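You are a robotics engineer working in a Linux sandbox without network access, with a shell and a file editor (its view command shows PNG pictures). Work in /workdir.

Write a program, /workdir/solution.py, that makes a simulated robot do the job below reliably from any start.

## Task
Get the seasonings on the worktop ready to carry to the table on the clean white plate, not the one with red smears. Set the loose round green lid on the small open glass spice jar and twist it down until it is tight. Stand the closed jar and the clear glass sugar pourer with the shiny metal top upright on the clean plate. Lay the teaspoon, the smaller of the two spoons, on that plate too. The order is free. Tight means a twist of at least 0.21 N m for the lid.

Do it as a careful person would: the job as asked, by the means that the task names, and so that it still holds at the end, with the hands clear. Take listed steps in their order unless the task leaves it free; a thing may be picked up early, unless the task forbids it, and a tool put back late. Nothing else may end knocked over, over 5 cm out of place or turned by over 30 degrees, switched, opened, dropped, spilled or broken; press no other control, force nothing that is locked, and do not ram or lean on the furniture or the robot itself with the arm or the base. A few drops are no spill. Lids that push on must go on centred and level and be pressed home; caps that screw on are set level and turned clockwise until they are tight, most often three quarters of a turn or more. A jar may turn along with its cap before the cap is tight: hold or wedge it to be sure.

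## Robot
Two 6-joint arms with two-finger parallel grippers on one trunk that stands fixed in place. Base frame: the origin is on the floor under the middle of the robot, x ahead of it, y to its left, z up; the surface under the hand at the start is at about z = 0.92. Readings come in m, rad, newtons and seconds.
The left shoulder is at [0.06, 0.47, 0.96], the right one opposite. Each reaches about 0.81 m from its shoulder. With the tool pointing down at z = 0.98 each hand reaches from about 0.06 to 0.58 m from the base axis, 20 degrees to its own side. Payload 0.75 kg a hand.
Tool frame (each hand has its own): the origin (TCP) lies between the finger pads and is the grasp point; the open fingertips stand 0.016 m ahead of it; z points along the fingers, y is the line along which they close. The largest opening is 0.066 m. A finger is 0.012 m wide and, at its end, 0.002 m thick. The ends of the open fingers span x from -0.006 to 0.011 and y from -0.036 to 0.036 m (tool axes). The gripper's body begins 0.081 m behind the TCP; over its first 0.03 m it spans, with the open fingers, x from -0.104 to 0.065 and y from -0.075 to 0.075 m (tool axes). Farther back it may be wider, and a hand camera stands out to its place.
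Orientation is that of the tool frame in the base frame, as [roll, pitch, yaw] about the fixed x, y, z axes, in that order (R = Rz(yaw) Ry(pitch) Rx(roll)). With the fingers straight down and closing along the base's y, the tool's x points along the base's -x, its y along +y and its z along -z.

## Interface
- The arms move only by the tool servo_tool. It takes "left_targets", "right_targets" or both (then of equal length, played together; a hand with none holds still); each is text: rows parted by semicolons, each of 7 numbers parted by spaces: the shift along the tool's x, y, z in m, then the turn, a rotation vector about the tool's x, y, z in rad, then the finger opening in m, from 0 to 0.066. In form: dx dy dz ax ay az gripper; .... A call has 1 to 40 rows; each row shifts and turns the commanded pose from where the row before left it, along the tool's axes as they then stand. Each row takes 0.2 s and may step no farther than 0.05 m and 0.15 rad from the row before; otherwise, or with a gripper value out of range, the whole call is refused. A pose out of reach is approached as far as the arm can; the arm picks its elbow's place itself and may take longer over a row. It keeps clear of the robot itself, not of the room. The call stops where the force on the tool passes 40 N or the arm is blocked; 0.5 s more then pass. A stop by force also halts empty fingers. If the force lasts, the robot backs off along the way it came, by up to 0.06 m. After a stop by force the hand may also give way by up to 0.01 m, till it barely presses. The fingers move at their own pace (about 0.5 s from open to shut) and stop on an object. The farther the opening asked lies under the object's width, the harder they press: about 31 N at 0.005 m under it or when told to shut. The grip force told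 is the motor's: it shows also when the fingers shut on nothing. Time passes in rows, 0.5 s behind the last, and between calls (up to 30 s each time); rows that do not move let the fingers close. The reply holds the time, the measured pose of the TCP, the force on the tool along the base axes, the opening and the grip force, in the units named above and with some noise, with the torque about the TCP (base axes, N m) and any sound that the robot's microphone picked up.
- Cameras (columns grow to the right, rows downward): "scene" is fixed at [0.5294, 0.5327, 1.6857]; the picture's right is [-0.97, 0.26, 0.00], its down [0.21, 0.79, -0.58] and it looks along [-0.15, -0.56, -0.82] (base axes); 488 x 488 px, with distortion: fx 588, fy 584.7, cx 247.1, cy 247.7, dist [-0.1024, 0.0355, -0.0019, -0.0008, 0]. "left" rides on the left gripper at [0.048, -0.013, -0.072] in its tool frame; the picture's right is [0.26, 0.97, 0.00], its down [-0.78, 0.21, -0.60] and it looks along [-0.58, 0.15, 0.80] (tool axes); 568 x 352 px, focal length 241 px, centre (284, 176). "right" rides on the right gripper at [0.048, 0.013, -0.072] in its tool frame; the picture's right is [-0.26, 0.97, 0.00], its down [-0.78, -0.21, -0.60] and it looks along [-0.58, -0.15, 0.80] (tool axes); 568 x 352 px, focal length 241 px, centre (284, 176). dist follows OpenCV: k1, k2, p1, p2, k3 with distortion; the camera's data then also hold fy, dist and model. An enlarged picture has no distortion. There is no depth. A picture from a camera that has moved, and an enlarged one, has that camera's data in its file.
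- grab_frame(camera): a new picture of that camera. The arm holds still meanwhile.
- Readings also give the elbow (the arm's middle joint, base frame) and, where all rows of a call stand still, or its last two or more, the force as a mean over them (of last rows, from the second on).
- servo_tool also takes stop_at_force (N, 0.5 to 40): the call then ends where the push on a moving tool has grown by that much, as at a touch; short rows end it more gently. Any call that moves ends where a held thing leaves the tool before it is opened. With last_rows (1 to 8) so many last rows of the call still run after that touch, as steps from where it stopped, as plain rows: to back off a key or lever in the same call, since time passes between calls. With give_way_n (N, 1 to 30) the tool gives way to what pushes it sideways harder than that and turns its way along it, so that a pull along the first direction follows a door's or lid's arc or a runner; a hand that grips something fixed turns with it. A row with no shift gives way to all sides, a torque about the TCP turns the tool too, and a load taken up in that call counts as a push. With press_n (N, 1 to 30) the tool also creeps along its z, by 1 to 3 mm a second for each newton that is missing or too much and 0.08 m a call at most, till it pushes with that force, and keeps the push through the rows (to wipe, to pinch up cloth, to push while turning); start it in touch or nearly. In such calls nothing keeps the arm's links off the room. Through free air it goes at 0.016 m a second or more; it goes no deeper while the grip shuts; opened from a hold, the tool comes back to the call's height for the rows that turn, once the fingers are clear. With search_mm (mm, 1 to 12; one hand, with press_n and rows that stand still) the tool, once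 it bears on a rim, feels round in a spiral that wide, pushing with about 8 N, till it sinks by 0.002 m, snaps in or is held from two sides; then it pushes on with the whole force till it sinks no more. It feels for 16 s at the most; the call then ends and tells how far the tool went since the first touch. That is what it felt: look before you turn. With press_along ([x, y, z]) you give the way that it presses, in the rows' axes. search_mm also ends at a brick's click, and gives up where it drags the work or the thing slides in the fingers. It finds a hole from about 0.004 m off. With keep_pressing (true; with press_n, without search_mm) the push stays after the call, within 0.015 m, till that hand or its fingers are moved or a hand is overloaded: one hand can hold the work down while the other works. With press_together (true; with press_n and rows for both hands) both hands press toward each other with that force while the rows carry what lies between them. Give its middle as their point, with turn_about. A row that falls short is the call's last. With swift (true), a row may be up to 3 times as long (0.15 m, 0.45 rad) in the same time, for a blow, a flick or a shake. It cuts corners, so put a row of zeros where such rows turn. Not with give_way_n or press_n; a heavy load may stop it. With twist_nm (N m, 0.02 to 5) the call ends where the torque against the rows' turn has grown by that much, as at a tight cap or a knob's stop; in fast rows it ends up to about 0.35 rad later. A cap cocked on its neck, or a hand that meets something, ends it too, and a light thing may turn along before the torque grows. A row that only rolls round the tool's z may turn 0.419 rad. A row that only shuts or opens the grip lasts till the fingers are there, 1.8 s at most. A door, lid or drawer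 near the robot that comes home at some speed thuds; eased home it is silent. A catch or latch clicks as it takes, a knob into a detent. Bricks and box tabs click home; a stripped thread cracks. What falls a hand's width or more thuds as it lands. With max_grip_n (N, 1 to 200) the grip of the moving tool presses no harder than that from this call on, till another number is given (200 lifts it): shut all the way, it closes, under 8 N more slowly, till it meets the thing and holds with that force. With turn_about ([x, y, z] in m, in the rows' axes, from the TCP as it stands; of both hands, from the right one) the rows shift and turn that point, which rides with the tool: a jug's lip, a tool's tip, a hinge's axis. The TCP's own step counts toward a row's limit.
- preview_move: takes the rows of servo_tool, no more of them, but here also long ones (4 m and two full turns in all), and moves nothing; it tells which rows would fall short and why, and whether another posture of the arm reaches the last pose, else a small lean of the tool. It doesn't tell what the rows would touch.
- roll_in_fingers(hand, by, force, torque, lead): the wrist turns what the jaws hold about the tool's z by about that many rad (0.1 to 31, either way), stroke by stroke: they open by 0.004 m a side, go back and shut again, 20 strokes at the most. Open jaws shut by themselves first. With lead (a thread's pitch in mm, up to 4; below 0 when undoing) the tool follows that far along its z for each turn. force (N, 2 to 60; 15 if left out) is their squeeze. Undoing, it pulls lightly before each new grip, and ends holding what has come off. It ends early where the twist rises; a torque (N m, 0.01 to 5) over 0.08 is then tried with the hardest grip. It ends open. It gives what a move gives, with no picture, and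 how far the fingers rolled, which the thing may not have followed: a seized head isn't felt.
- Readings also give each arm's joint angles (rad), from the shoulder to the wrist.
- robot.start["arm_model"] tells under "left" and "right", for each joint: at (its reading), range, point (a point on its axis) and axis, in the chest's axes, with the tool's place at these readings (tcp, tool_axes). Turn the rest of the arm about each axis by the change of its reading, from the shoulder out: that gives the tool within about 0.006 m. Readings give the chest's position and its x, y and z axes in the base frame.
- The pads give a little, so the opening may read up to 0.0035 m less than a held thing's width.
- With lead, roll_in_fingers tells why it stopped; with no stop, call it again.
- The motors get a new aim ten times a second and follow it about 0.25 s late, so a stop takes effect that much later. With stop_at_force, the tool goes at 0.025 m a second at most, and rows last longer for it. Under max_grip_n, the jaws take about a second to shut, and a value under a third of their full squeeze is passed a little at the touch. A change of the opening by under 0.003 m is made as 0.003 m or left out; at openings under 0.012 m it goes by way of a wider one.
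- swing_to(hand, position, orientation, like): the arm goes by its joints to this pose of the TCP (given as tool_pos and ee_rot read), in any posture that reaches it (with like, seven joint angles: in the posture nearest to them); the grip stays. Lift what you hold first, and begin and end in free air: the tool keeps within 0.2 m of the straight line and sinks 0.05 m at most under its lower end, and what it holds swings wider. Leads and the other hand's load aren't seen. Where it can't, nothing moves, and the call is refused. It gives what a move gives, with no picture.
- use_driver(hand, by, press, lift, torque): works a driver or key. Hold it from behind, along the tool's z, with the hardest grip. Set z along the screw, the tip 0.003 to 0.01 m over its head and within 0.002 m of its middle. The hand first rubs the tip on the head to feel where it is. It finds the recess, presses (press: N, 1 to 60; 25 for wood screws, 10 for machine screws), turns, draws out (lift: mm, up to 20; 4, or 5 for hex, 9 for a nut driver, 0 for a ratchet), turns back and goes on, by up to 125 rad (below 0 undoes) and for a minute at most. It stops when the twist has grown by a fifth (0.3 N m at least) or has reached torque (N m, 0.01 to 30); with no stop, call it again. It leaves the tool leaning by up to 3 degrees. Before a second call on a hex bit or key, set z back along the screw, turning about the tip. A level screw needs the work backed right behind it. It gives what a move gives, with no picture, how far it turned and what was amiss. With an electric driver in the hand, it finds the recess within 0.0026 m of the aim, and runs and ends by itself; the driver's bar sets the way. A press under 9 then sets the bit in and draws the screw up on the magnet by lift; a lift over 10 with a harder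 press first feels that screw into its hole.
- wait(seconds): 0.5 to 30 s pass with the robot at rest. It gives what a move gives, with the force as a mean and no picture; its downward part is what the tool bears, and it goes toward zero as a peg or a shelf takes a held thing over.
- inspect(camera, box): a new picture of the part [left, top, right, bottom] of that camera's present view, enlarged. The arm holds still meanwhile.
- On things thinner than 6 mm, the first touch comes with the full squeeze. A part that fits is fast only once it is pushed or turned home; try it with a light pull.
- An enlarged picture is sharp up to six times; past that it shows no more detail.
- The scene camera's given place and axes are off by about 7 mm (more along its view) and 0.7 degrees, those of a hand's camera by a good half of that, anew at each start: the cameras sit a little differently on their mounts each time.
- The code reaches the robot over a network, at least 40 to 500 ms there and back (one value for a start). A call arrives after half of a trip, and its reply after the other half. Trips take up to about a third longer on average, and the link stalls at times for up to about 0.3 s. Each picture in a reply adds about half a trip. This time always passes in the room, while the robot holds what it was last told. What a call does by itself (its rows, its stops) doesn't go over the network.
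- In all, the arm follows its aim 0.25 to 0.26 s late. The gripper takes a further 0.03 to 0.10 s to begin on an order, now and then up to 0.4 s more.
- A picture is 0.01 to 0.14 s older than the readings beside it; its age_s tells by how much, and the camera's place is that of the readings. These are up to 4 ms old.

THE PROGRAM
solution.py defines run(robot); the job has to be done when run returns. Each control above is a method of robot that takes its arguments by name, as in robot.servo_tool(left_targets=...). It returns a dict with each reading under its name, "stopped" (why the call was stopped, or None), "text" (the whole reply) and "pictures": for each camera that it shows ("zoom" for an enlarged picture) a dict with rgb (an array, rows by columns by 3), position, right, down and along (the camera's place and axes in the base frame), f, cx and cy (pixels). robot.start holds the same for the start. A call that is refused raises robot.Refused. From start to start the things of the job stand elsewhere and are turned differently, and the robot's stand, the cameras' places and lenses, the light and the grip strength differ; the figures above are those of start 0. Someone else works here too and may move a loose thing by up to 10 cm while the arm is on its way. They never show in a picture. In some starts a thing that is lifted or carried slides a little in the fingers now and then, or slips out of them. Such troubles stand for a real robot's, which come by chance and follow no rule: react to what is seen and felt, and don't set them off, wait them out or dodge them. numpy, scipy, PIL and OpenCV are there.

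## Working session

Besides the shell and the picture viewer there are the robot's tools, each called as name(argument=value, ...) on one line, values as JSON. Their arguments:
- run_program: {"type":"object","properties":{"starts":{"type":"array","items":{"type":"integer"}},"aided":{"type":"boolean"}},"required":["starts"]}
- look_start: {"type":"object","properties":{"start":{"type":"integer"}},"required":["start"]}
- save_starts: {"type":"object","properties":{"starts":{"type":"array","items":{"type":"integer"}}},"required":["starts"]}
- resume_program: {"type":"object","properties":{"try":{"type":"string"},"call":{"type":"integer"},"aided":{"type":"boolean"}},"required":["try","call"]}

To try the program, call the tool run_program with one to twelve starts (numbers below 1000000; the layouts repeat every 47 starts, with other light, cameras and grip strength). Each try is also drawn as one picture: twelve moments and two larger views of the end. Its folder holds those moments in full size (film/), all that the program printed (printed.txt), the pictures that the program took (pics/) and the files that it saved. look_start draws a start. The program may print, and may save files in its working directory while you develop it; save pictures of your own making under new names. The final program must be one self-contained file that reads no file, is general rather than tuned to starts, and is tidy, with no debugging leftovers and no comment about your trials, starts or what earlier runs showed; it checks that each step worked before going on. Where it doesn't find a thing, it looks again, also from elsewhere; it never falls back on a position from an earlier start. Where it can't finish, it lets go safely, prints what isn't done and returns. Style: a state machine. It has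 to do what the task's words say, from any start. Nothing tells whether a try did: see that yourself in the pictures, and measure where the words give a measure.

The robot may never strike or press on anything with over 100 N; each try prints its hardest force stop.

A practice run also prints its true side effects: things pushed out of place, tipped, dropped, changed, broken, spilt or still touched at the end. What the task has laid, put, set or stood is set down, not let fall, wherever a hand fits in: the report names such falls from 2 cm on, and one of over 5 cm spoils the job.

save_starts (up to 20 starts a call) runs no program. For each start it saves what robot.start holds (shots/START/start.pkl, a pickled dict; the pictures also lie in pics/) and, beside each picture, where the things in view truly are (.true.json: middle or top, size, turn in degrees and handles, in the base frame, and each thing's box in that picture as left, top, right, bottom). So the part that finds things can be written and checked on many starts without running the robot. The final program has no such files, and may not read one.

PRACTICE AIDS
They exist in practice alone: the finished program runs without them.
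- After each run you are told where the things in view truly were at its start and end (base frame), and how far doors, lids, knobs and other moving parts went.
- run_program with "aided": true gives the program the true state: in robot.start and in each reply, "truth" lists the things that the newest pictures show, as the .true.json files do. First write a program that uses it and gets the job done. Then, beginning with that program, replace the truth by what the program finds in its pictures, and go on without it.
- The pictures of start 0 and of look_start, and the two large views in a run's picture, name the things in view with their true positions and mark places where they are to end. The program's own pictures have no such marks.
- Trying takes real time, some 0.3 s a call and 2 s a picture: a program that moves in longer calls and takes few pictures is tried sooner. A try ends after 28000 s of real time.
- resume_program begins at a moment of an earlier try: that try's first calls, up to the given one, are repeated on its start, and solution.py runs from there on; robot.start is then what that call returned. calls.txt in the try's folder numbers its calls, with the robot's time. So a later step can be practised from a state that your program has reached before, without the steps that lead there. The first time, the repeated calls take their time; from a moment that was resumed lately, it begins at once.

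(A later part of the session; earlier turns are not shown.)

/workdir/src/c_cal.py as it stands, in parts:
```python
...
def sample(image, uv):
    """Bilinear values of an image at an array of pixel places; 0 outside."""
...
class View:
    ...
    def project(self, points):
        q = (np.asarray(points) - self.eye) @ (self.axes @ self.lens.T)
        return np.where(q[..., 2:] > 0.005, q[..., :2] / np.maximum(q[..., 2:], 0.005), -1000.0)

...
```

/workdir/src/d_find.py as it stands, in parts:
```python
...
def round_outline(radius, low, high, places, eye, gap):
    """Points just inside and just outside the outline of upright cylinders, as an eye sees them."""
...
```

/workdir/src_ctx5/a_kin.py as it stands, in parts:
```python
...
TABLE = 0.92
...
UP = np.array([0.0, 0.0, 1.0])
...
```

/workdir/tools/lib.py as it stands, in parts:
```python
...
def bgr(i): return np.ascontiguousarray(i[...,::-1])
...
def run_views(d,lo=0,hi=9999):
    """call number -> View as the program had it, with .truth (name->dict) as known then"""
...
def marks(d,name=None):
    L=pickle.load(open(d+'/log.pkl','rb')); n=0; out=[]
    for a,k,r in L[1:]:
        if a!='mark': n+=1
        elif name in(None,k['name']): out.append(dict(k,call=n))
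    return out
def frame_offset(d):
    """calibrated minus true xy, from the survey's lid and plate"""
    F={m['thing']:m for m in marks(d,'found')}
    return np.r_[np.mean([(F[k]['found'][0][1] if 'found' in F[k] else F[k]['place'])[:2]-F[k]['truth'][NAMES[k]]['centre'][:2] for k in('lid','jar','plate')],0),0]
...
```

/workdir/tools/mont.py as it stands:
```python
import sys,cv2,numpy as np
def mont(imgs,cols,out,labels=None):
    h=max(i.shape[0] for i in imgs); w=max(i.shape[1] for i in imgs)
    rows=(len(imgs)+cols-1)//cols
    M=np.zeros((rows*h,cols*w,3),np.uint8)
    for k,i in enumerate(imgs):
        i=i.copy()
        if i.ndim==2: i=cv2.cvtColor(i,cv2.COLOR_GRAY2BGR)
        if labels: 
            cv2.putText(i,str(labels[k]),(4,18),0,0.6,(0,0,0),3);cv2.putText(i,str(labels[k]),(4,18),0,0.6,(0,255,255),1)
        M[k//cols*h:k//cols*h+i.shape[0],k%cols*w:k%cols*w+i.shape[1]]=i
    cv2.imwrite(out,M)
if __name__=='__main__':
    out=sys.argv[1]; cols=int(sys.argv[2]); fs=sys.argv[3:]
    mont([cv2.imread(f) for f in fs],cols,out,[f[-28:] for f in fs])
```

```bash
cd /workdir; cat src/f_job.py
```

```text
# ---------------------------------------------------------------- seeing and handling

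# Poses of the hands for looking: azimuth toward the middle, reach, height, pitch, roll.
SURVEY = [(0.45, 0.32, 1.19, 0.0, -0.6), (0.57, 0.44, 1.13, 0.0, -1.6), (0.9, 0.42, 1.19, 0.15, -0.6),
          (1.05, 0.48, 1.13, 0.17, 0.0), (0.85, 0.51, 1.19, 0.5, 0.4), (0.75, 0.56, 1.13, 0.5, -0.2),
          (0.75, 0.45, 1.12, 0.0, 0.6), (0.5, 0.42, 1.19, 0.15, 1.2), (0.7, 0.36, 1.12, 0.6, 0.0)]
PARKED = (0.9, 0.19, 1.27, 0.45, 0.25)
THINGS = ("plate", "jar", "pourer", "lid", "spoon")
WEIGHTS = {"spoon": 0.02, "lid": 0.01, "jar": 0.1, "pourer": 0.25}
WIDTHS = {"spoon": (0.0011, 0.012), "lid": (0.031, 0.043), "jar": (0.036, 0.047), "pourer": (0.015, 0.036)}


class Trouble(Exception):
    """A step didn't work out as planned."""


def station(arm, azimuth, reach, height, pitch, roll):
    side = 1 if arm.side == "left" else -1
    position = SHOULDER[arm.side] * [1, 1, 0] + reach * heading(-side * azimuth) + height * UP
    return pose(position, tool_axes(-side * azimuth, pitch, side * roll))


class Worker:
    """The two arms and the cameras, with what they know of the scene: finds things and moves them."""

    def __init__(self, robot):
        self.robot = robot
        self.arms = self.left, self.right = Arm(robot, "left"), Arm(robot, "right")
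        self.camera, self.scene = SceneCamera(), Scene()
        self.held = None
        self.doubts = {}
        self.false_alarms = collections.Counter()
        self.viewpoints = itertools.cycle([0.0, 0.12, -0.12])

    def trace(self, *a, **k):
        pass

    def look(self, owner, around=None, radius=0.0, arms=None):
        """A view without what the arms cover; enlarged to a radius round a place, if one is given."""
        if around is None:
            picture = self.robot.grab_frame(camera=owner.side)["pictures"][owner.side]
        else:
            ring = [[*around[:2], TABLE] + radius * heading(a) + rise * UP for a in range(7) for rise in (0, 0.1)]
            picture = self.robot.inspect(camera=owner.side, box=owner.plain_view.box_round(ring))["pictures"]["zoom"]
        hulls = [hull for arm in arms or self.arms
                 for hull in arm.finger_hulls() + ([] if arm is owner else arm.body_hulls())]
        view = View(owner, picture, hulls, around is not None)
        if around is None:
            owner.plain_view = view
        return view

    def watch(self, place, radius):
        """Enlarged views of a place from the scene camera and from the parked hands."""
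        return [self.look(owner, place, radius) for owner in (self.camera, *filter(self.is_parked, self.arms))]

    def look_round(self):
        """Views of the worktop from the hands' stations, which differ each time, and from the scene camera."""
        views, turn = [], next(self.viewpoints)
        for arm in self.arms:
            for azimuth, *rest in SURVEY:
                self.travel(arm, station(arm, azimuth + turn, *rest))
                views.append(self.look(arm))
            self.park(arm)
        self.look(self.camera)
        return views + self.watch([0.45, 0.0], 0.3)

    def unblocked(self, views, name, place):
        """The views without the parts where other things stand in front of this one."""
        middle = np.array([place[0], place[1], TABLE])
        frames = {other: self.scene.frame(other) for other in ("jar", "pourer") if other in self.scene.places}
        if self.held:
            frames[self.held.name] = self.held.arm.tool @ np.linalg.inv(self.held.grasp)
        frames.pop(name, None)
        return [view.without([skin(other, frame) for other, frame in frames.items() if name == "plate"
                              or np.linalg.norm(frame[:3, 3] - view.eye) < np.linalg.norm(middle - view.eye)])
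                for view in views]

    def search(self, name, views, near, within):
        """The score and the place of the best match for a thing, on the worktop or on the plate."""
        scene, kind, fits = self.scene, self.scene.looks(name), []
        places = [near] + find(kind, views, near, within)
        if name != "plate" and "plate" in scene.places and scene.off_plate_centre(near) < within + 0.08:
            places += find(kind, views, scene.places["plate"], 0.09, PLATE_PROFILE[1][0] + 0.002)
        for place in places:
            clear = self.unblocked(views, name, place)
            place = refine(kind, place, clear, scene.floor(name, place))
            fits.append((match(kind, place[None], clear, 0.004, scene.floor(name, place))[0][0], place))
        return max(fits, key=lambda fit: fit[0] + 0.04 * (fit is fits[0]))

    def review(self, arm, focus, skip=None):
        """Checks the things against new pictures; tells whether all are where they were."""
        scene, views, same = self.scene, self.watch(focus, 0.17) + [self.look(arm)], True
        for name in [name for name in THINGS if name in scene.places]:
            old = scene.places[name]
            clear = self.unblocked(views, name, old)
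            (score,), (seen,) = match(scene.looks(name), old[None], clear, 0.004, scene.floor(name, old))
            self.trace("review", thing=name, seen=seen, score=score, place=old)
            if seen < 0.5 or score > 0.55 or name == skip:
                continue
            margin = 0.15 * (1 + self.false_alarms[name])
            better, new = self.search(name, clear, old, 0.13)
            if better > max(SURE[name], score + margin) and np.linalg.norm((new - old)[:2]) > 0.007:
                self.trace("moved", thing=name, score=score, new=better, shift=(new - old) * 1000)
                scene.shift(name, new)
            elif score > 0.25 - margin:
                continue
            self.doubts[name], same = old, False
        return same

    def go(self, arm, targets, pace):
        if not arm.glide(targets, pace):
            raise Trouble(f"the {arm.side} arm was stopped: {arm.reply['stopped']}")

    def travel(self, arm, target):
        """Goes up and then over the things to a pose."""
        if target is None or arm.solve(target) is None:
            raise Trouble(f"the place is out of the {arm.side} arm's reach")
        high = above(arm, arm.tool)
        if high is not None and high[2, 3] > arm.tool[2, 3] + 0.01:
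            self.go(arm, [high], 0.025)
        arm.grip = OPEN
        if arm.adrift:
            arm.anchor()
        if not arm.swing(target):
            raise Trouble(f"the {arm.side} arm was stopped: {arm.reply['stopped']}")

    def is_parked(self, arm):
        return np.linalg.norm(difference(station(arm, *PARKED), arm.tool)[:3]) < 0.04

    def park(self, *arms):
        for arm in arms:
            if not self.is_parked(arm):
                self.travel(arm, station(arm, *PARKED))

    def approach(self, arm, tool, skip=None):
        """Brings a hand to its stand-off before a grasp; tells whether all is still as it was planned for."""
        near = stand_off(tool)
        self.travel(arm, above(arm, near))
        if not self.review(arm, tool[:3, 3], skip):
            return False
        self.go(arm, [near], 0.02)
        return self.review(arm, tool[:3, 3], skip)

    def take(self, name, arm, grasp, place):
        """Closes a hand on a thing from its stand-off."""
        tool = self.scene.frame(name, place) @ grasp
        arm.grip = OPENINGS[name]
        self.go(arm, [tool @ pose([0, 0, -0.02]), tool], 0.008)
        miss = arm.settle(tool)
        self.trace("at grasp", thing=name, miss=difference(arm.tool, tool), place=place)
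        if miss > 0.005:
            raise Trouble(f"the hand didn't get to the {name}")
        arm.set_grip(0)
        self.trace("shut", thing=name, width=arm.width, miss=difference(arm.tool, tool))
        self.check_hold(name, arm)

    def pick_up(self, move):
        self.take(move.name, move.arm, move.grasp, move.start)
        self.held, move.arm.load = move, WEIGHTS[move.name]
        del self.scene.places[move.name]

    @staticmethod
    def holds(name, arm):
        return WIDTHS[name][0] < arm.width < WIDTHS[name][1]

    def check_hold(self, name, arm):
        if not self.holds(name, arm):
            raise Trouble(f"the {name} isn't in the fingers as it should be")

    def release(self, arm, opening):
        arm.load = 0.0
        arm.set_grip(opening)
        self.go(arm, [arm.tool @ pose([0, 0, -0.02]), stand_off(arm.tool)], 0.01)

    def carry_to(self, goals):
        """Carries the held thing along its way, and on to another goal if the things there have moved."""
        move = leg = self.held
        for _ in range(3):
            self.go(move.arm, leg.way, 0.012)
            self.trace("carried", thing=move.name, width=move.arm.width, miss=difference(move.arm.tool, leg.way[-1]))
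            self.check_hold(move.name, move.arm)
            if self.review(move.arm, leg.goal):
                return leg.goal
            planner = Planner(self.scene, move.name)
            leg = planner.deliver(move.arm, leg.goal, move.grasp, planner.best_reaches(move.arm, goals(), move.grasp, 3))
            if leg.arm is None:
                break
            move.way = move.way + leg.way
        raise Trouble(f"there is no way to set the {move.name} down")

    def set_down(self, place):
        name, arm = self.held.name, self.held.arm
        tool = self.scene.frame(name, place) @ self.held.grasp
        self.go(arm, [shifted(tool, 0.008 * UP)], 0.006)
        arm.settle(shifted(tool, 0.008 * UP), 0.002)
        arm.glide([shifted(tool, -0.003 * UP)], 0.003)
        self.trace("down", thing=name, width=arm.width, miss=difference(arm.tool, tool))
        self.scene.places[name], self.doubts[name], self.held = place, place, None
        self.release(arm, OPENINGS[name])
        self.trace("placed", thing=name, goal=place)

    def let_go(self):
        """Takes a held thing back the way it came and sets it down, then takes both hands away."""
        move = self.held
        if move and self.holds(move.name, move.arm):
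            here = np.argmin([np.linalg.norm(tool[:3, 3] - move.arm.tool[:3, 3]) for tool in move.way])
            self.go(move.arm, move.way[here::-1], 0.012)
            self.set_down(move.start)
        elif move:
            self.scene.places[move.name], self.held = move.arm.tool[:3, 3] * [1, 1, 0], None
            move.arm.load = 0.0
        for arm in (self.right, self.left):
            if arm.adrift:
                arm.anchor()
            if arm.tool[2, 3] < TABLE + 0.17:
                self.release(arm, max(arm.grip, min(arm.width + 0.02, OPEN)))
            self.park(arm)

    def transfer(self, name, goals, arms, bound=TOO_COSTLY):
        """Carries a thing to one of the goals; tells whether there was a way to try it."""
        move = Planner(self.scene, name).move(arms, goals(), bound)
        self.trace("plan", thing=name, cost=move.cost, arm=move.arm and move.arm.side, goal=move.goal, grasp=move.grasp)
        if move.arm is None:
            return False
        self.park(self.right if move.arm is self.left else self.left)
        if self.approach(move.arm, self.scene.frame(name, move.start) @ move.grasp):
            self.pick_up(move)
            self.set_down(self.carry_to(goals))
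        return True

    def bring(self, name, goals):
        """One move toward a thing's goals: straight there, over to the left hand, or a neighbour out of the way."""
        scene = self.scene
        for bound in (5.0, TOO_COSTLY):
            if self.transfer(name, goals, self.arms, bound):
                return
            if name in RELAY_REACH and self.left.reach(scene.places[name]) > RELAY_REACH[name] + 0.02:
                if self.transfer(name, lambda: relay_spots(scene, self.left, name), [self.right], bound):
                    return
        near = [(np.linalg.norm((place - scene.places[name])[:2]), other) for other, place in scene.places.items()
                if other not in (name, "plate") and not scene.on_plate(other)]
        for distance, other in sorted(near):
            if distance < 0.2 and self.transfer(other, lambda: spots_apart(scene, other, name, distance + 0.06), self.arms):
                return
        raise Trouble(f"there is no free way for the {name}")


# ---------------------------------------------------------------- the job

# The wrist's angles between which the right hand turns the lid, its fingers clear of the left hand.
STROKE = (0.85, 2.65)
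# Torques (N m) beyond that of the free thread: the lid begins to bind, is tight, and is well past that.
BINDING, TIGHT, VERY_TIGHT = 0.11, 0.23, 0.36
# Heights at which the lid's lower edge may be while it is on the jar.
LID_HEIGHTS = np.arange(0.085, 0.105, 0.001)
# How often a state may be entered.
PATIENCE = collections.defaultdict(lambda: 8, survey=3, choose=80, look_again=40, ready_jar=16, twist_lid=14)


class Job(Worker):
    """The state machine: each state is a method that does one step and returns the next state."""

    def __init__(self, robot):
        super().__init__(robot)
        self.visits = collections.Counter()
        self.torques, self.tight = [0.08] * 3, False

    def cap_pose(self, place, floor, roll=STROKE[0]):
        return pose([place[0], place[1], TABLE + floor], rot_z(self.right.azimuth(place) - roll)) @ CAP_HOLD

    def see_lid(self, place, floors):
        """Finds the lid over the jar with both hands' cameras: its score, place and height."""
        self.left.note(self.right.reply)
        fit = fit_lid(place, [self.look(self.left), self.look(self.right, arms=[self.right])], floors)
        self.trace("lid", thing="lid", score=fit[0], shift=(fit[1] - place) * 1000, floor=fit[2], place=fit[1])
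        return fit

    def work_spots(self):
        return [(place, cost + work_cost(self.scene, self.left, self.right, place))
                for place, cost in free_spots(self.scene, "jar")]

    def undone(self):
        """The parts of the job that are still to do, in their order, by the state that does each."""
        parts = {"lay_spoon": ("the teaspoon on the plate", self.scene.on_plate("spoon")),
                 "ready_jar": ("the lid tight on the jar", self.scene.capped and self.tight),
                 "stand_jar": ("the jar on the plate", self.scene.on_plate("jar")),
                 "stand_pourer": ("the sugar pourer on the plate", self.scene.on_plate("pourer"))}
        return {state: words for state, (words, done) in parts.items() if not done}

    def survey(self):
        """Calibrates arms and cameras, finds the things and charts the clutter."""
        self.park(*self.arms)
        views = self.look_round()
        calibrated = calibrate(views, self.arms)
        self.scene.places = {}
        for name in THINGS:
            score, place = self.search(name, views, np.array([0.45, 0, 0]), 1.0)
            self.trace("found", thing=name, score=score, place=place)
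            if score > SURE[name]:
                self.scene.places[name] = place
        self.scene.chart(views)
        self.trace("surveyed", ok=calibrated)
        return "choose" if calibrated and len(self.scene.places) == len(THINGS) else "survey"

    def choose(self):
        if self.doubts:
            return "look_again"
        return next(iter(self.undone()), "check")

    def look_again(self):
        """Finds the things whose places are in doubt, from the parked hands or else from all stations."""
        scene, all_round = self.scene, None
        self.park(*self.arms)
        for name in [name for name in THINGS if name in self.doubts]:
            old, hint = self.doubts[name], scene.places[name]
            views = self.watch(hint, 0.15)
            score, place = self.search(name, views, hint, 0.13)
            self.trace("again", thing=name, score=score, shift=(place - hint) * 1000, place=place)
            if score < SURE[name]:
                all_round = all_round or self.look_round()
                score, place = self.search(name, all_round + views, hint, 1.0)
                self.trace("again", thing=name, score=score, shift=(place - hint) * 1000, place=place)
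            if score < SURE[name]:
                print(f"The {name} can't be found, or it doesn't stand upright.")
                del scene.places[name]
                return "finish"
            scene.places[name] = place
            del self.doubts[name]
            if old is not hint:
                self.false_alarms[name] += np.linalg.norm((place - old)[:2]) < 0.005
        return "choose"

    def lay_spoon(self):
        self.bring("spoon", lambda: plate_goals(self.scene, "spoon"))
        return "choose"

    def ready_jar(self):
        """Brings jar and lid to places where both hands can work on them."""
        scene = self.scene
        here = work_cost(scene, self.left, self.right, scene.places["jar"])
        if here > min([cost for _, cost in self.work_spots()], default=0) + (3.0 if scene.capped else 1.0):
            self.bring("jar", self.work_spots)
        elif not scene.capped and (here > 6 or not Planner(scene, "lid").picks([self.right], [(CAP_HOLD, TOO_COSTLY - 6)])):
            self.bring("lid", lambda: lid_spots(scene, self.right))
        else:
            return "steady_jar"
        return "choose"

    def steady_jar(self):
        """The left hand takes hold of the jar where it stands."""
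        self.park(self.right)
        place = self.scene.places["jar"]
        if not self.approach(self.left, steady_cost(self.scene, self.left, place)[1]):
            return "choose"
        self.take("jar", self.left, STEADY_HOLD, np.r_[place[:2], self.left.azimuth(place)])
        self.scene.places["jar"] = place = (self.left.tool @ np.linalg.inv(STEADY_HOLD))[:3, 3] * [1, 1, 0]
        if not self.scene.capped:
            return "take_lid"
        self.travel(self.right, self.cap_pose(place, 0.15))
        self.right.grip = OPENINGS["lid"]
        self.go(self.right, [self.cap_pose(place, 0.115)], 0.008)
        return "twist_lid"

    def take_lid(self):
        planner, arm, jar = Planner(self.scene, "lid"), self.right, self.scene.places["jar"]
        planner.others = np.r_[planner.others, np.insert(apply(self.left.tool, HAND_POINTS), 2, 0.005, 1)]
        picks = planner.picks([arm], [(CAP_HOLD, 0.0)])
        if not picks or work_cost(self.scene, self.left, arm, jar) > TOO_COSTLY:
            raise Trouble("the lid can't be taken where it lies now")
        tool = self.scene.frame("lid", picks[0][3]) @ CAP_HOLD
        if not self.approach(arm, tool, skip="jar"):
            return "recover"
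        over = self.cap_pose(jar, 0.118)
        high = shifted(tool, (over[2, 3] - tool[2, 3]) * UP)
        while arm.solve(high, 0.04) is None and arm.reach(high[:3, 3]) > 0.4:
            high = shifted(high, -0.01 * heading(arm.azimuth(high[:3, 3])))
        self.pick_up(Move(0.0, "lid", arm, CAP_HOLD, picks[0][3], jar, [shifted(tool, LIFT * UP), high, over]))
        self.go(arm, self.held.way, 0.014)
        return "seat_lid"

    def seat_lid(self):
        """Centres the lid over the jar and presses it down round the neck."""
        arm, jar = self.right, self.scene.places["jar"]
        self.go(arm, [self.cap_pose(jar, 0.11)], 0.006)
        self.check_hold("lid", arm)
        lid = arm.tool @ np.linalg.inv(CAP_HOLD)
        score, place, floor = self.see_lid(lid[:3, 3] * [1, 1, 0], lid[2, 3] - TABLE + np.arange(-0.006, 0.004, 0.001))
        aim = shifted(arm.tool, np.r_[(jar - place)[:2], 0.104 - floor])
        self.go(arm, [aim], 0.004)
        arm.settle(aim, 0.0009)
        self.trace("over", thing="lid", miss=difference(arm.tool, aim))
        sank = arm.seek()
        self.trace("sought", thing="lid", miss=difference(arm.tool, aim), sank=sank)
        self.check_hold("lid", arm)
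        score, place, floor = self.see_lid(jar, LID_HEIGHTS)
        if sank < 0.007 and aim[2, 3] - arm.tool[2, 3] < 0.011:
            self.go(arm, [shifted(arm.tool, 0.02 * UP)], 0.006)
            arm.anchor()
            return "seat_lid"
        arm.load, self.held, self.scene.capped = 0.0, None, True
        arm.set_grip(OPENINGS["lid"])
        self.go(arm, [shifted(arm.tool, 0.012 * UP)], 0.006)
        arm.anchor()
        return "twist_lid"

    def twist_lid(self):
        """One stroke of the wrist, clockwise, that ends early when the lid is tight."""
        arm = self.right
        self.go(arm, [self.cap_pose(self.scene.places["jar"], LID_SEAT + 0.001)], 0.006)
        score, place, floor = self.see_lid(self.scene.places["jar"], LID_HEIGHTS)
        arm.settle(self.cap_pose(place, LID_SEAT), 0.001)
        arm.set_grip(0)
        self.check_hold("lid", arm)
        arm.glide([shifted(arm.tool, -0.003 * UP)], 0.003)
        twists = []
        while not self.tight and arm.aim[5] < STROKE[1]:
            binding = self.torques[-1] - np.median(self.torques) > BINDING
            self.torques.append(arm.roll(0.05 if binding or not twists else 0.2))
            twists.append(self.torques[-1] - np.median(self.torques))
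            self.tight = min(twists[-2:]) > VERY_TIGHT or (len(twists) > 9 and np.median(twists[-9:]) > TIGHT)
        self.trace("stroke", thing="lid", torques=[int(100 * t) for t in self.torques[-len(twists):]])
        arm.set_grip(OPENINGS["lid"])
        if not self.tight:
            arm.roll(STROKE[0] - arm.aim[5])
            return "twist_lid"
        self.go(arm, [shifted(arm.tool, 0.025 * UP)], 0.01)
        self.park(arm)
        self.release(self.left, OPEN)
        self.doubts["jar"] = self.scene.places["jar"]
        return "choose"

    def stand_jar(self):
        self.bring("jar", lambda: plate_goals(self.scene, "jar"))
        return "choose"

    def stand_pourer(self):
        self.bring("pourer", lambda: plate_goals(self.scene, "pourer"))
        return "choose"

    def recover(self):
        """Lets go of everything, sees whether the lid is on the jar, and doubts every place."""
        scene = self.scene
        self.let_go()
        if len(scene.places) + scene.capped < len(THINGS):
            return "survey"
        if not self.tight:
            jar = scene.places["jar"]
            lid = scene.places.pop("lid", jar)
            scene.capped = fit_lid(jar, self.watch(jar, 0.1), LID_HEIGHTS)[0] > SURE["lid"]
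            if not scene.capped:
                scene.places["lid"] = lid
        self.doubts = {name: self.doubts.get(name, place) for name, place in scene.places.items()}
        return "choose"

    def check(self):
        """A last look at the plate and all that is on it."""
        self.doubts = dict(self.scene.places)
        return "choose" if self.look_again() == "choose" and self.undone() else "finish"

    def work(self, state="survey"):
        while state != "finish" and self.visits[state] < PATIENCE[state]:
            self.trace("state", state=state)
            self.visits[state] += 1
            try:
                state = getattr(self, state)()
            except (Trouble, self.robot.Refused) as trouble:
                print(f"In {state}: {trouble}.")
                state = "recover"
        with contextlib.suppress(Trouble, self.robot.Refused):
            self.let_go()
        for words in self.undone().values():
            print(f"Not done: {words}.")


def run(robot):
    Job(robot).work()
```

```bash
cd /workdir; cat tools/build.py tools/replay_again.py tools/sum.py tools/ov.py tools/lib.py tools/ed.py tools/svy.py; ls exp
```

```text
import sys,glob
s=''.join(open(f).read() for f in sorted(glob.glob('/workdir/src/*.py')))
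if len(sys.argv)>1:
    s+=open('/workdir/exp/rec.py').read()+''.join(open(f'/workdir/exp/{a}.py').read() for a in sys.argv[1:])+'\nrun = recorded(run)\n'
else: s=s.rstrip()+'\n'
compile(s,'solution.py','exec'); open('/workdir/solution.py','w').write(s); print(len(s.split('\n')),'lines')
"""re-runs every look_again search of runs with the present code; prints score and error vs truth"""
exec(open('/workdir/tools/lib.py').read())
for d in sys.argv[1:]:
    off=frame_offset(d); o={}
    for m in marks(d,'again'):
        c=m['call']; name=m['thing']; W=list(run_views(d,c-2,c).values())
        if len(W)<3 or NAMES[name] not in m['truth']: continue
        j=Worker.__new__(Worker); j.scene=Scene(); j.held=None; j.scene.places=dict(m['places']); j.scene.capped='lid' not in m['places'] and name!='lid'
        hint=m['place']-m['shift']/1e3; j.scene.places[name]=hint
        sc,pl=j.search(name,W,hint,.13); t=m['truth'][NAMES[name]]; e=(pl[:2]-off[:2]-t['centre'][:2])*1e3
        o.setdefault(name[:3]+('*' if j.scene.floor(name,pl)>0 else ''),[]).append('%.2f/%.0f'%(sc,np.linalg.norm(e)))
    print(d[5:],' | '.join(k+' '+' '.join(v[:5]) for k,v in o.items()),flush=True)
"""one-paragraph summary of runs: moves, alarms, lid data, worst errors"""
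exec(open('/workdir/tools/lib.py').read())
for d in sys.argv[1:]:
    if not os.path.exists(d+'/log.pkl'): continue
    M=marks(d); o=[]; off=frame_offset(d); worst={}
    for m in M:
        n=m['name']; t=m['truth'].get(NAMES.get(m.get('thing')))
        if n=='surveyed' and not m['ok']: o.append('BADCAL')
        if n=='plan' and m['arm']: o.append('%s:%s%.0f'%(m['thing'][:3],m['arm'][0],m['cost']))
        if n=='moved': o.append('MOVED %s@%d(%.0f,%.0f)'%(m['thing'][:3],m['call'],*m['shift'][:2]))
        if n=='state' and m['state']=='recover': o.append('RECOVER@%d'%m['call'])
        if n=='sought': o.append('sank%.0f'%(m['sank']*1e3))
        if n=='lid': o.append('f%.0f'%(m['floor']*1e3))
        if n=='stroke': o.append('T%d:%d'%(len(m['torques']),max(m['torques'])))
        if n=='at grasp' and np.linalg.norm(m['miss'][:3])>.003: o.append('miss%.0f@%d'%(np.linalg.norm(m['miss'][:3])*1e3,m['call']))
        if n=='down' and abs(m['miss'][2])>.003: o.append('down%+.0f@%d'%(m['miss'][2]*1e3,m['call']))
        if n=='carried' and m['thing']=='spoon' and m['width']<.003: o.append('rolled')
        if n=='again' and t:
            e=np.linalg.norm(m['place'][:2]-off[:2]-t['centre'][:2])*1e3
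            if e>6 or m['score']<.4: o.append('again %s@%d %.2f/%.0f'%(m['thing'][:3],m['call'],m['score'],e))
    T=M[-1]['truth']
    print(d[5:],' '.join(o),'| tilts',[T[NAMES[k]]['tilt'] for k in('spoon','jar','pourer','lid')],'lid-jar %.0f'%(1e3*(T['lid']['centre'][2]-T['spice jar']['centre'][2])))
"""python3 tools/ov.py RUN lo hi [call] : views of these calls with the outline of the things as the program had them at that call's last mark"""
exec(open('/workdir/tools/lib.py').read())
d,lo,hi=sys.argv[1],int(sys.argv[2]),int(sys.argv[3]); V=run_views(d,lo,hi); c=int(sys.argv[4]) if len(sys.argv)>4 else hi
m=[m for m in marks(d) if m['call']<=c][-1]; sc=Scene(); sc.places=dict(m['places'])
if 'place' in m and 'thing' in m: sc.places[m['thing']]=m['place']
ims=[]
for n,v in V.items():
    im=shade(v)
    for name,pl in sc.places.items():
        fl=m.get('floor',0) if name==m.get('thing') and 'floor' in m else sc.floor(name,pl)
        O=[spoon_outline(sh,pl[None],0)[0] if name=='spoon' else round_outline(*sh,pl[None],v.eye-(TABLE+fl)*UP,0.0)[0] for c_,w,sh in PARTS[name]]
        for pts in O:
            for p in v.project(pts[0]+(TABLE+fl)*UP): cv2.circle(im,tuple(int(x) for x in p),2,(0,0,255),-1)
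    ims.append(im)
mont(ims,3,'/tmp/a.png',list(V))
import sys,glob,pickle,time,os
sys.path.insert(0,'/workdir/tools')
for f in sorted(glob.glob('/workdir/src/*.py')): exec(compile(open(f).read(),f,'exec'))
from mont import mont
from types import SimpleNamespace as NS
np.set_printoptions(suppress=True,linewidth=220,precision=2)
def bgr(i): return np.ascontiguousarray(i[...,::-1])
def load_log(d):
    """-> start, list of (name, kwargs, reply) with pictures decoded"""
    L=pickle.load(open(d+'/log.pkl','rb'))
    for n,k,r in L:
        for p in (r.get('pictures') or {}).values() if isinstance(r,dict) else ():
            if 'png' in p: p['rgb']=cv2.imdecode(p.pop('png'),1)
    return L[0][2],L[1:]
def load_views(d):
    st,L=load_log(d); rb=NS(start=st); arms={h:Arm(rb,h) for h in SHOULDER}; V=[]
    for i,(n,k,r) in enumerate(L):
        if n in('grab_frame','inspect'):
            if k['camera'] in arms:
                a=arms[k['camera']]; v=View(a,list(r['pictures'].values())[0],a.finger_hulls()); v.truth=r.get('truth'); v.call=i; V.append(v)
        elif isinstance(r,dict) and 'left_tool_pos' in r:
            for a in arms.values(): a.note(r)
    return arms,V,L
def old_views(d):
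    L=pickle.load(open(d+'/log.pkl','rb')); rb=NS(start=L[0][1]); arms={h:Arm(rb,h) for h in SHOULDER}; V=[]
    for t,r,e in L:
        if t=='pic': a=arms[e[0]]; a.note(e[2]); V.append(View(a,r['pictures'][e[0]],a.finger_hulls()))
    return arms,V,None
def cal_views(d,n=18):
    """calibrated views of a run (cached)"""
    old='006_' in d; arms,V,L=(old_views if old else load_views)(d); S=V if old else V[:n]
    if not os.path.exists(d+'/cal.pkl'):
        tips={a:find_fingertips([v for v in S if v.owner is a]) for a in arms.values()}
        sh=calibrate(S,tips); pickle.dump(({h:a.errors for h,a in arms.items()},[v.slack for v in S],sh[0] if isinstance(sh,tuple) else sh),open(d+'/cal.pkl','wb'))
    E,K,sh=pickle.load(open(d+'/cal.pkl','rb'))
    for h in arms: arms[h].errors=E[h]
    for v,k in zip(S,K): v.slack=k
    for v in V: v.update()
    return arms,V,L
NAMES={'lid':'lid','jar':'spice jar','pourer':'sugar pourer','spoon':'teaspoon','plate':'side plate'}
def start_truth(d):
    s=int(d.rstrip('/').split('start')[-1])%47; T={}
    import json
    for c in ['scene','left','right']:
        for t in json.load(open(f'/workdir/shots/{s}/pics/000_{c}.true.json'))['things']: T.setdefault(t['name'],t)
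    return {k:np.array([*T[n]['centre'][:2],np.radians(T[n]['yaw'])]) for k,n in NAMES.items() if n in T}
def lid_offset(V,lid):
    P=[]; lid=np.r_[lid[:2],0.929]
    for v in V:
        uv=v.project(lid)
        if not(30<uv[0]<540 and 25<uv[1]<320): continue
        f=v.rgb.astype(float); g=((f[...,1]>1.25*f[...,0])&(f[...,1]>1.25*f[...,2])).astype(np.uint8); k,lab,st,cen=cv2.connectedComponentsWithStats(g)
        i=lab[int(uv[1]),int(uv[0])]
        if i==0: continue
        ray=v.axes@np.linalg.inv(v.lens)@np.r_[cen[i],1]; P.append(v.eye+ray*(lid[2]-v.eye[2])/ray[2]-lid)
    return np.r_[np.median(P,0)[:2],0]
def run_views(d,lo=0,hi=9999):
    """call number -> View as the program had it, with .truth (name->dict) as known then"""
    L=pickle.load(open(d+'/log.pkl','rb')); n=0; out={}; truth={}; ci=0
    for name,k,r in L:
        if name=='mark': continue
        for t in r.get('truth') or []: truth[t['name']]=t
        if name=='start': continue
        n+=1
        if 'view' in r and lo<=n<=hi:
            p=list(r['pictures'].values())[0]; p['rgb']=cv2.imdecode(p['png'],1); o=SceneCamera(); o.wood=list(r['view']['wood']); o.side=k['camera']
            v=View(o,p); v.eye,v.axes=r['view']['eye'],r['view']['axes']; v.clear=np.unpackbits(r['view']['clear'])[:v.clear.size].reshape(v.clear.shape).astype(np.float32)
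            o.wood=list(r['view']['wood']); v.read_colours(); v.truth={a:truth[b] for a,b in NAMES.items() if b in truth}; v.side=k['camera']; v.call=n; out[n]=v
    return out
def marks(d,name=None):
    L=pickle.load(open(d+'/log.pkl','rb')); n=0; out=[]
    for a,k,r in L[1:]:
        if a!='mark': n+=1
        elif name in(None,k['name']): out.append(dict(k,call=n))
    return out
def frame_offset(d):
    """calibrated minus true xy, from the survey's lid and plate"""
    F={m['thing']:m for m in marks(d,'found')}
    return np.r_[np.mean([(F[k]['found'][0][1] if 'found' in F[k] else F[k]['place'])[:2]-F[k]['truth'][NAMES[k]]['centre'][:2] for k in('lid','jar','plate')],0),0]
def shade(v): return (bgr(v.rgb)*(0.6+0.4*v.clear[...,None])).astype(np.uint8)
def survey_views(d):
    """uncalibrated survey views of a run, rebuilt with the present code"""
    L=pickle.load(open(d+'/log.pkl','rb')); rb=NS(start=L[0][2]); arms={h:Arm(rb,h) for h in SHOULDER}; own=dict(arms,scene=SceneCamera()); V=[]
    for n,k,r in L[1:]:
        if n=='mark':
            if k['name'] in('found','surveyed'): break
        elif n in('grab_frame','inspect'):
            p=dict(list(r['pictures'].values())[0]); p['rgb']=cv2.imdecode(p['png'],1); o=own[k['camera']]
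            v=View(o,p,[h for a in arms.values() for h in a.finger_hulls()+([] if a is o else a.body_hulls())],n=='inspect'); v.zoom=n=='inspect'; V.append(v)
        elif 'left_tool_pos' in r:
            for a in arms.values(): a.note(r)
    return arms,V
def tips_of(arms,V): return {a:find_fingertips([v for v in V if v.owner is a and not v.zoom]) for a in arms.values()}
def frame_errors(d,V):
    T=start_truth(d); o={}
    for side in('left','right'):
        W=[v for v in V if v.owner.side==side and not v.zoom]; f=find('spoon',W,T['spoon'],.07); o[side]=((f[0][1]-T['spoon'])[:2]*1e3).round(1) if f else None
    return o

def recal(d):
    arms,V=survey_views(d)
    if any(v.zoom for v in V): V=[v for v in V if v.zoom or v.owner.side!='scene']
    f=d+'/cal2.pkl'; own={v.owner.side:v.owner for v in V}
    if not os.path.exists(f):
        ok=calibrate(V,list(arms.values())); pickle.dump(({h:o.errors for h,o in own.items()},[v.slack for v in V],ok),open(f,'wb'))
    E,K,ok=pickle.load(open(f,'rb'))
    for h in own: own[h].errors=E[h]
    for v,k in zip(V,K): v.slack=k; v.update()
    return arms,V,ok
def sub(f,a,b,n=1):
    s=open(f).read(); assert s.count(a)>=1,(f,a); assert n!=1 or s.count(a)==1,(f,a,s.count(a)); open(f,'w').write(s.replace(a,b))
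def between(f,a,b,new):
    s=open(f).read(); i=s.index(a); j=s.index(b,i); open(f,'w').write(s[:i]+new+s[j:])
A,B,C,D,P,F=['/workdir/src/'+n+'.py' for n in('a_kin','b_arm','c_cal','d_find','e_plan','f_job')]
exec(open('/workdir/tools/lib.py').read())
def logged_survey(d):
    """survey views as the program had them after calibration (cached calibration from the first state snapshot)"""
    arms,V=survey_views(d); V=[v for v in V if v.zoom or v.owner.side!='scene']
    m=[m for m in marks(d,'state') if m['state']=='choose'][0]; s=pickle.loads(m['snap'])
    for v in V: v.owner.errors=s['own'][v.owner.side]['errors']; v.update()
    return V,s['scene']['places']
common.py
dev.py
e2.py
e3.py
e4.py
e5.py
e6.py
e7.py
e8.py
kin2.py
rec.py
snap.py
sv.py
```

```bash
cd /workdir; cat exp/rec.py exp/dev.py; python3 tools/tr.py runs/016_start19 | head -70; python3 tools/ov.py runs/016_start19 104 106
```

```text
# ---- development only
import pickle, copy, traceback
np.set_printoptions(suppress=True, linewidth=200, precision=2)
LOG = []
def mark(name, **k): LOG.append(('mark', dict(k, name=name), {}))
class Rec:
    def __init__(s, robot):
        s.r = robot; s.start = robot.start; s.Refused = robot.Refused; s.truth = {}; s.keep('start', {}, robot.start)
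    def keep(s, n, k, r):
        c = dict(r); c['pictures'] = {}
        for t in r.get('truth') or []: s.truth[t['name']] = t
        if n != 'start':
            for cam, p in (r.get('pictures') or {}).items():
                p = dict(p); p['png'] = cv2.imencode('.png', np.asarray(p.pop('rgb')))[1]; c['pictures'][cam] = p
        LOG.append((n, k, c))
    def __getattr__(s, n):
        f = getattr(s.r, n)
        def call(**k):
            r = f(**k); s.keep(n, k, r); return r
        return call
def recorded(f):
    def run(robot):
        try: f(Rec(robot))
        except Exception: print(traceback.format_exc()[-900:])
        finally: pickle.dump(LOG, open('log.pkl', 'wb'))
    return run
import base64
def _state(self):
    side = lambda a: a and a.side
    def own(a): 
        d = {n: v for n, v in a.__dict__.items() if n not in ('robot', 'reply', 'plain_view')}
        v = a.plain_view; d['pv'] = v and dict(lens=v.lens, mount=v.mount, slack=v.slack, shape=v.clear.shape); return d
    return pickle.dumps(dict(scene=copy.deepcopy(self.scene.__dict__), own={o.side: own(o) for o in (self.camera, *self.arms)},
        job={n: v for n, v in self.__dict__.items() if n not in ('robot', 'arms', 'left', 'right', 'camera', 'scene', 'held')},
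        held=self.held and dict(self.held.__dict__, arm=self.held.arm.side)))
def _trace(self, what, **k):
    if what == 'state': k['snap'] = _state(self)
    k['truth'] = copy.deepcopy(self.robot.truth); k['tools'] = [a.tool for a in self.arms]; k['places'] = dict(self.scene.places)
    mark(what, **k)
Worker.trace = _trace
_look = Worker.look
def _logged_look(self, owner, *more, **kw):
    v = _look(self, owner, *more, **kw); LOG[-1][2]['view'] = dict(eye=v.eye, axes=v.axes, clear=np.packbits(v.clear > 0), wood=list(owner.wood), joints=v.joints); return v
Worker.look = _logged_look
def restore(robot, snap):
    s = pickle.loads(base64.b64decode(snap)); j = Job(robot)
    j.scene.__dict__.update(s['scene']); j.__dict__.update(s['job'])
    for o in (j.camera, *j.arms):
        d = s['own'][o.side]; pv = d.pop('pv'); o.__dict__.update(d)
        if o is not j.camera: o.note(robot.start)
        if pv: v = o.plain_view = View.__new__(View); v.__dict__.update(pv, owner=o, clear=np.ones(pv['shape']))
    if s['held']:
        j.held = Move(0); j.held.__dict__.update(s['held']); j.held.arm = j.left if s['held']['arm'] == 'left' else j.right
    return j
0 0s state survey
     rv: pla 0.86 [ 1. -1.], jar 0.48 [-1. -1.], pou 0.61 [ 1. -0.], lid 0.92 [ 0. -1.], spo 0.71 [ 1. -1.]
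46 77s surveyed ok=True
46 77s state lay_spoon
46 77s plan spoon cost=5.0 None goal=None None
46 77s plan spoon cost=5.0 None goal=None None
46 77s plan spoon cost=10.153 right goal=[314. 183. 101.] p0.75
     rv: jar 0.34/2.2
50 110s moved jar score=0.343 new=0.598 shift=[-4.4 10.2  0. ]
50 110s state look_again
54 114s again jar score=0.569 shift=[-0.1  0.1  0. ] err=[-5.8 10.2] z50 tilt 0
54 114s state lay_spoon
54 114s plan spoon cost=5.0 None goal=None None
54 114s plan spoon cost=5.0 None goal=None None
54 114s plan spoon cost=10.153 right goal=[314. 183. 101.] p0.75
65 127s at grasp spoon miss=[ 0.2  1.2  0.5  0.5 -0.1  0.3] err=[ 0.2 -0.3]
66 128s shut spoon width=4.5 miss=[-0.6  0.2 -0.2 -0.2 -0.   0.6]
67 136s carried spoon width=4.5 miss=[ 0.4 -0.2  0.4 -0.2 -0.2 -0. ]
74 142s down spoon width=4.5 miss=[ 1.   1.7  5.1  0.5 -0.3  0. ]
76 145s placed spoon goal=[314. 183. 101.] z16 tilt 29
76 145s state look_again
81 152s again spoon score=0.511 shift=[ 6.2  1.5 71.2] err=[0.1 0.2] z16 tilt 29
81 152s state ready_jar
81 152s plan jar cost=1.818 right goal=[ 327. -150.   50.] p0.75
92 166s at grasp jar miss=[ 0.4  1.3  0.6  0.3 -0.5 -0.4] err=[-5.8 10.2]
93 167s shut jar width=39.0 miss=[ 0.3  0.6  0.3  0.4 -0.4 -0.1]
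94 171s carried jar width=39.0 miss=[ 0.2  0.3  0.1  0.1 -0.1  0.1]
99 174s down jar width=39.0 miss=[ 0.6  1.1  0.1  0.6 -0.4 -0.6]
101 179s placed jar goal=[ 327. -150.   50.] z50 tilt 0
101 179s state look_again
106 184s again jar score=0.574 shift=[-3.1  0.4  0. ] err=[-1.6 11.4] z50 tilt 0
106 184s state ready_jar
106 184s state steady_jar
116 198s at grasp jar miss=[-0.1 -0.3 -0.3 -0.2 -0.   0. ] err=[-1.6 11.4]
117 199s shut jar width=42.8 miss=[-0.3 -0.7 -0.2 -0.1 -0.2 -0.2]
117 199s state take_lid
124 209s at grasp lid miss=[ 0.3 -1.2  0.   0.2 -0.3  0. ] err=[-0.5  0.5]
125 210s shut lid width=37.5 miss=[-0.3 -1.7 -1.5 -0.   0.   0. ]
126 216s state seat_lid
129 217s lid lid score=0.765 shift=[-1.  0.  0.] floor=0.112 err=[-1.6  1. ] z121 tilt 0
131 220s over lid miss=[ 0.3  0.4 -0.6 -0.   0.  -0.1]
132 servo_tool >> the right tool went since the first touch: [-0.0024, 0.0042, -0.0025]
132 237s sought lid miss=[-2.   4.7 -5.8  1.  -1.7  0.4] sank=0.003 z109 tilt 1
134 237s lid lid score=0.728 shift=[-1.  3.  0.] floor=0.099 err=[-0.7 -1.4] z109 tilt 1
136 240s state seat_lid
139 241s lid lid score=0.757 shift=[-2.  0.  0.] floor=0.115 err=[-2.6  1.3] z123 tilt 2
143 246s over lid miss=[ 0.5  0.2 -0.6 -0.1  0.1  0.1]
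144 servo_tool >> the right tool went since the first touch: [0.0029, -0.0096, -0.0006]
144 264s sought lid miss=[ 4.4 -8.7 -4.1  1.1 -0.9 -0.2] sank=0.001 z109 tilt 1
146 264s lid lid score=0.355 shift=[ 2. -3.  0.] floor=0.104 err=[-4.7  6.6] z109 tilt 1
148 266s state seat_lid
151 268s lid lid score=0.788 shift=[0. 0. 0.] floor=0.113 err=[-0.6  1.2] z122 tilt 3
152 269s over lid miss=[ 0.4  0.2 -0.7  0.1 -0.   0. ]
153 servo_tool >> the right tool went since the first touch: [0.0038, 0.0031, -0.0001]
153 287s sought lid miss=[ 4.7  3.8 -4.2  2.4 -0.2  0.7] sank=0.0 z109 tilt 0
155 287s lid lid score=0.681 shift=[4. 3. 0.] floor=0.099 err=[-1.7  0.6] z109 tilt 0
157 289s state seat_lid
160 291s lid lid score=0.73 shift=[-1.  0.  0.] floor=0.113 err=[-1.5  0.7] z123 tilt 2
165 296s over lid miss=[ 0.4 -0.1 -0.3 -0.1  0.1  0.1]
166 servo_tool >> the right tool went since the first touch: [0.0013, 0.0054, 0.0002]
166 314s sought lid miss=[ 2.9  6.6 -4.3  2.2 -0.   0.5] sank=-0.0 z109 tilt 0
168 314s lid lid score=0.609 shift=[3. 6. 0.] floor=0.098 err=[-1.7 -0.4] z109 tilt 0
170 317s state seat_lid
173 318s lid lid score=0.78 shift=[0. 0. 0.] floor=0.113 err=[-0.7  0.6] z122 tilt 2
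177 323s over lid miss=[ 0.2 -0.1  0.9 -0.1 -0.1 -0.1]
178 servo_tool >> the right tool went since the first touch: [0.0017, -0.0017, 0.0003]
178 341s sought lid miss=[ 3.3 -0.1 -3.8  3.4 -2.   1.5] sank=-0.0 z109 tilt 2
180 341s lid lid score=0.689 shift=[2. 1. 0.] floor=0.102 err=[-2.7  1.6] z109 tilt 2
182 344s state seat_lid
185 345s lid lid score=0.752 shift=[-1.  0.  0.] floor=0.111 err=[-1.4  0.8] z121 tilt 2
```

View /tmp/a.png

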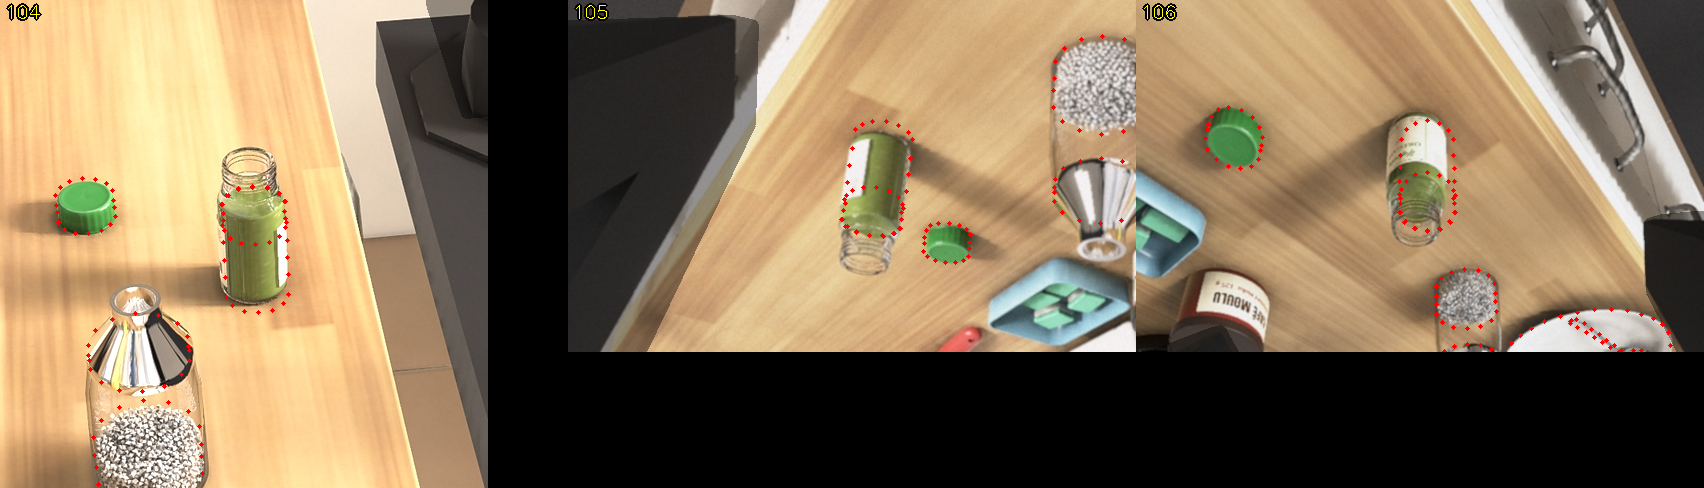

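```bash
cd /workdir; cat > /tmp/j1.py <<'E'
exec(open('/workdir/tools/lib.py').read())
# rectify the jar on the vertical plane through its axis, facing the eye
def rect(v,c,floor,half=.04,top=.12,s=.0004):
    d=v.eye[:2]-c[:2]; d/=np.linalg.norm(d); t=np.array([-d[1],d[0],0])
    U,Z=np.meshgrid(np.arange(-half,half,s),np.arange(top,-.025,-s))
    P=np.r_[c[:2],TABLE+floor]+U[...,None]*t+Z[...,None]*UP
    return sample(bgr(v.rgb),v.project(P))
ims=[];lab=[]
for d in ['016_start19','016_start12','016_start13','016_start22','016_start25','016_start26','015_start2','015_start4','015_start7']:
    d='runs/'+d; off=frame_offset(d)
    m=[m for m in marks(d,'again') if m['thing']=='jar' and 'lid' in m['places']]
    if not m: continue
    m=m[-1]; c=m['call']; t=m['truth']['spice jar']; p=np.array(t['centre'][:2])+off[:2]
    for v in run_views(d,c-2,c).values():
        im=rect(v,p,0).copy()
        for col,(r,lo,hi) in (((0,0,255),(.0195,.002,.064)),((255,0,0),(.0165,.085,.1))):
            pts=round_outline(r,lo,hi,np.r_[p,0][None],v.eye-TABLE*UP,0)[0][0]+TABLE*UP
            dd=v.eye[:2]-p; dd/=np.linalg.norm(dd); tt=np.array([-dd[1],dd[0],0]); n=np.r_[dd,0]; c0=np.r_[p,TABLE]
            ray=pts-v.eye; hit=v.eye+ray*(((c0-v.eye)@n)/(ray@n))[:,None]
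            for h in hit: cv2.circle(im,(int(((h-c0)@tt+.04)/.0004),int((.12-(h[2]-TABLE))/.0004)),1,col,-1)
        ims.append(im); lab.append(d[-2:]+v.side[0])
mont(ims,9,'/tmp/a.png',lab)
E
python3 /tmp/j1.py
```

```text
(no output)
```

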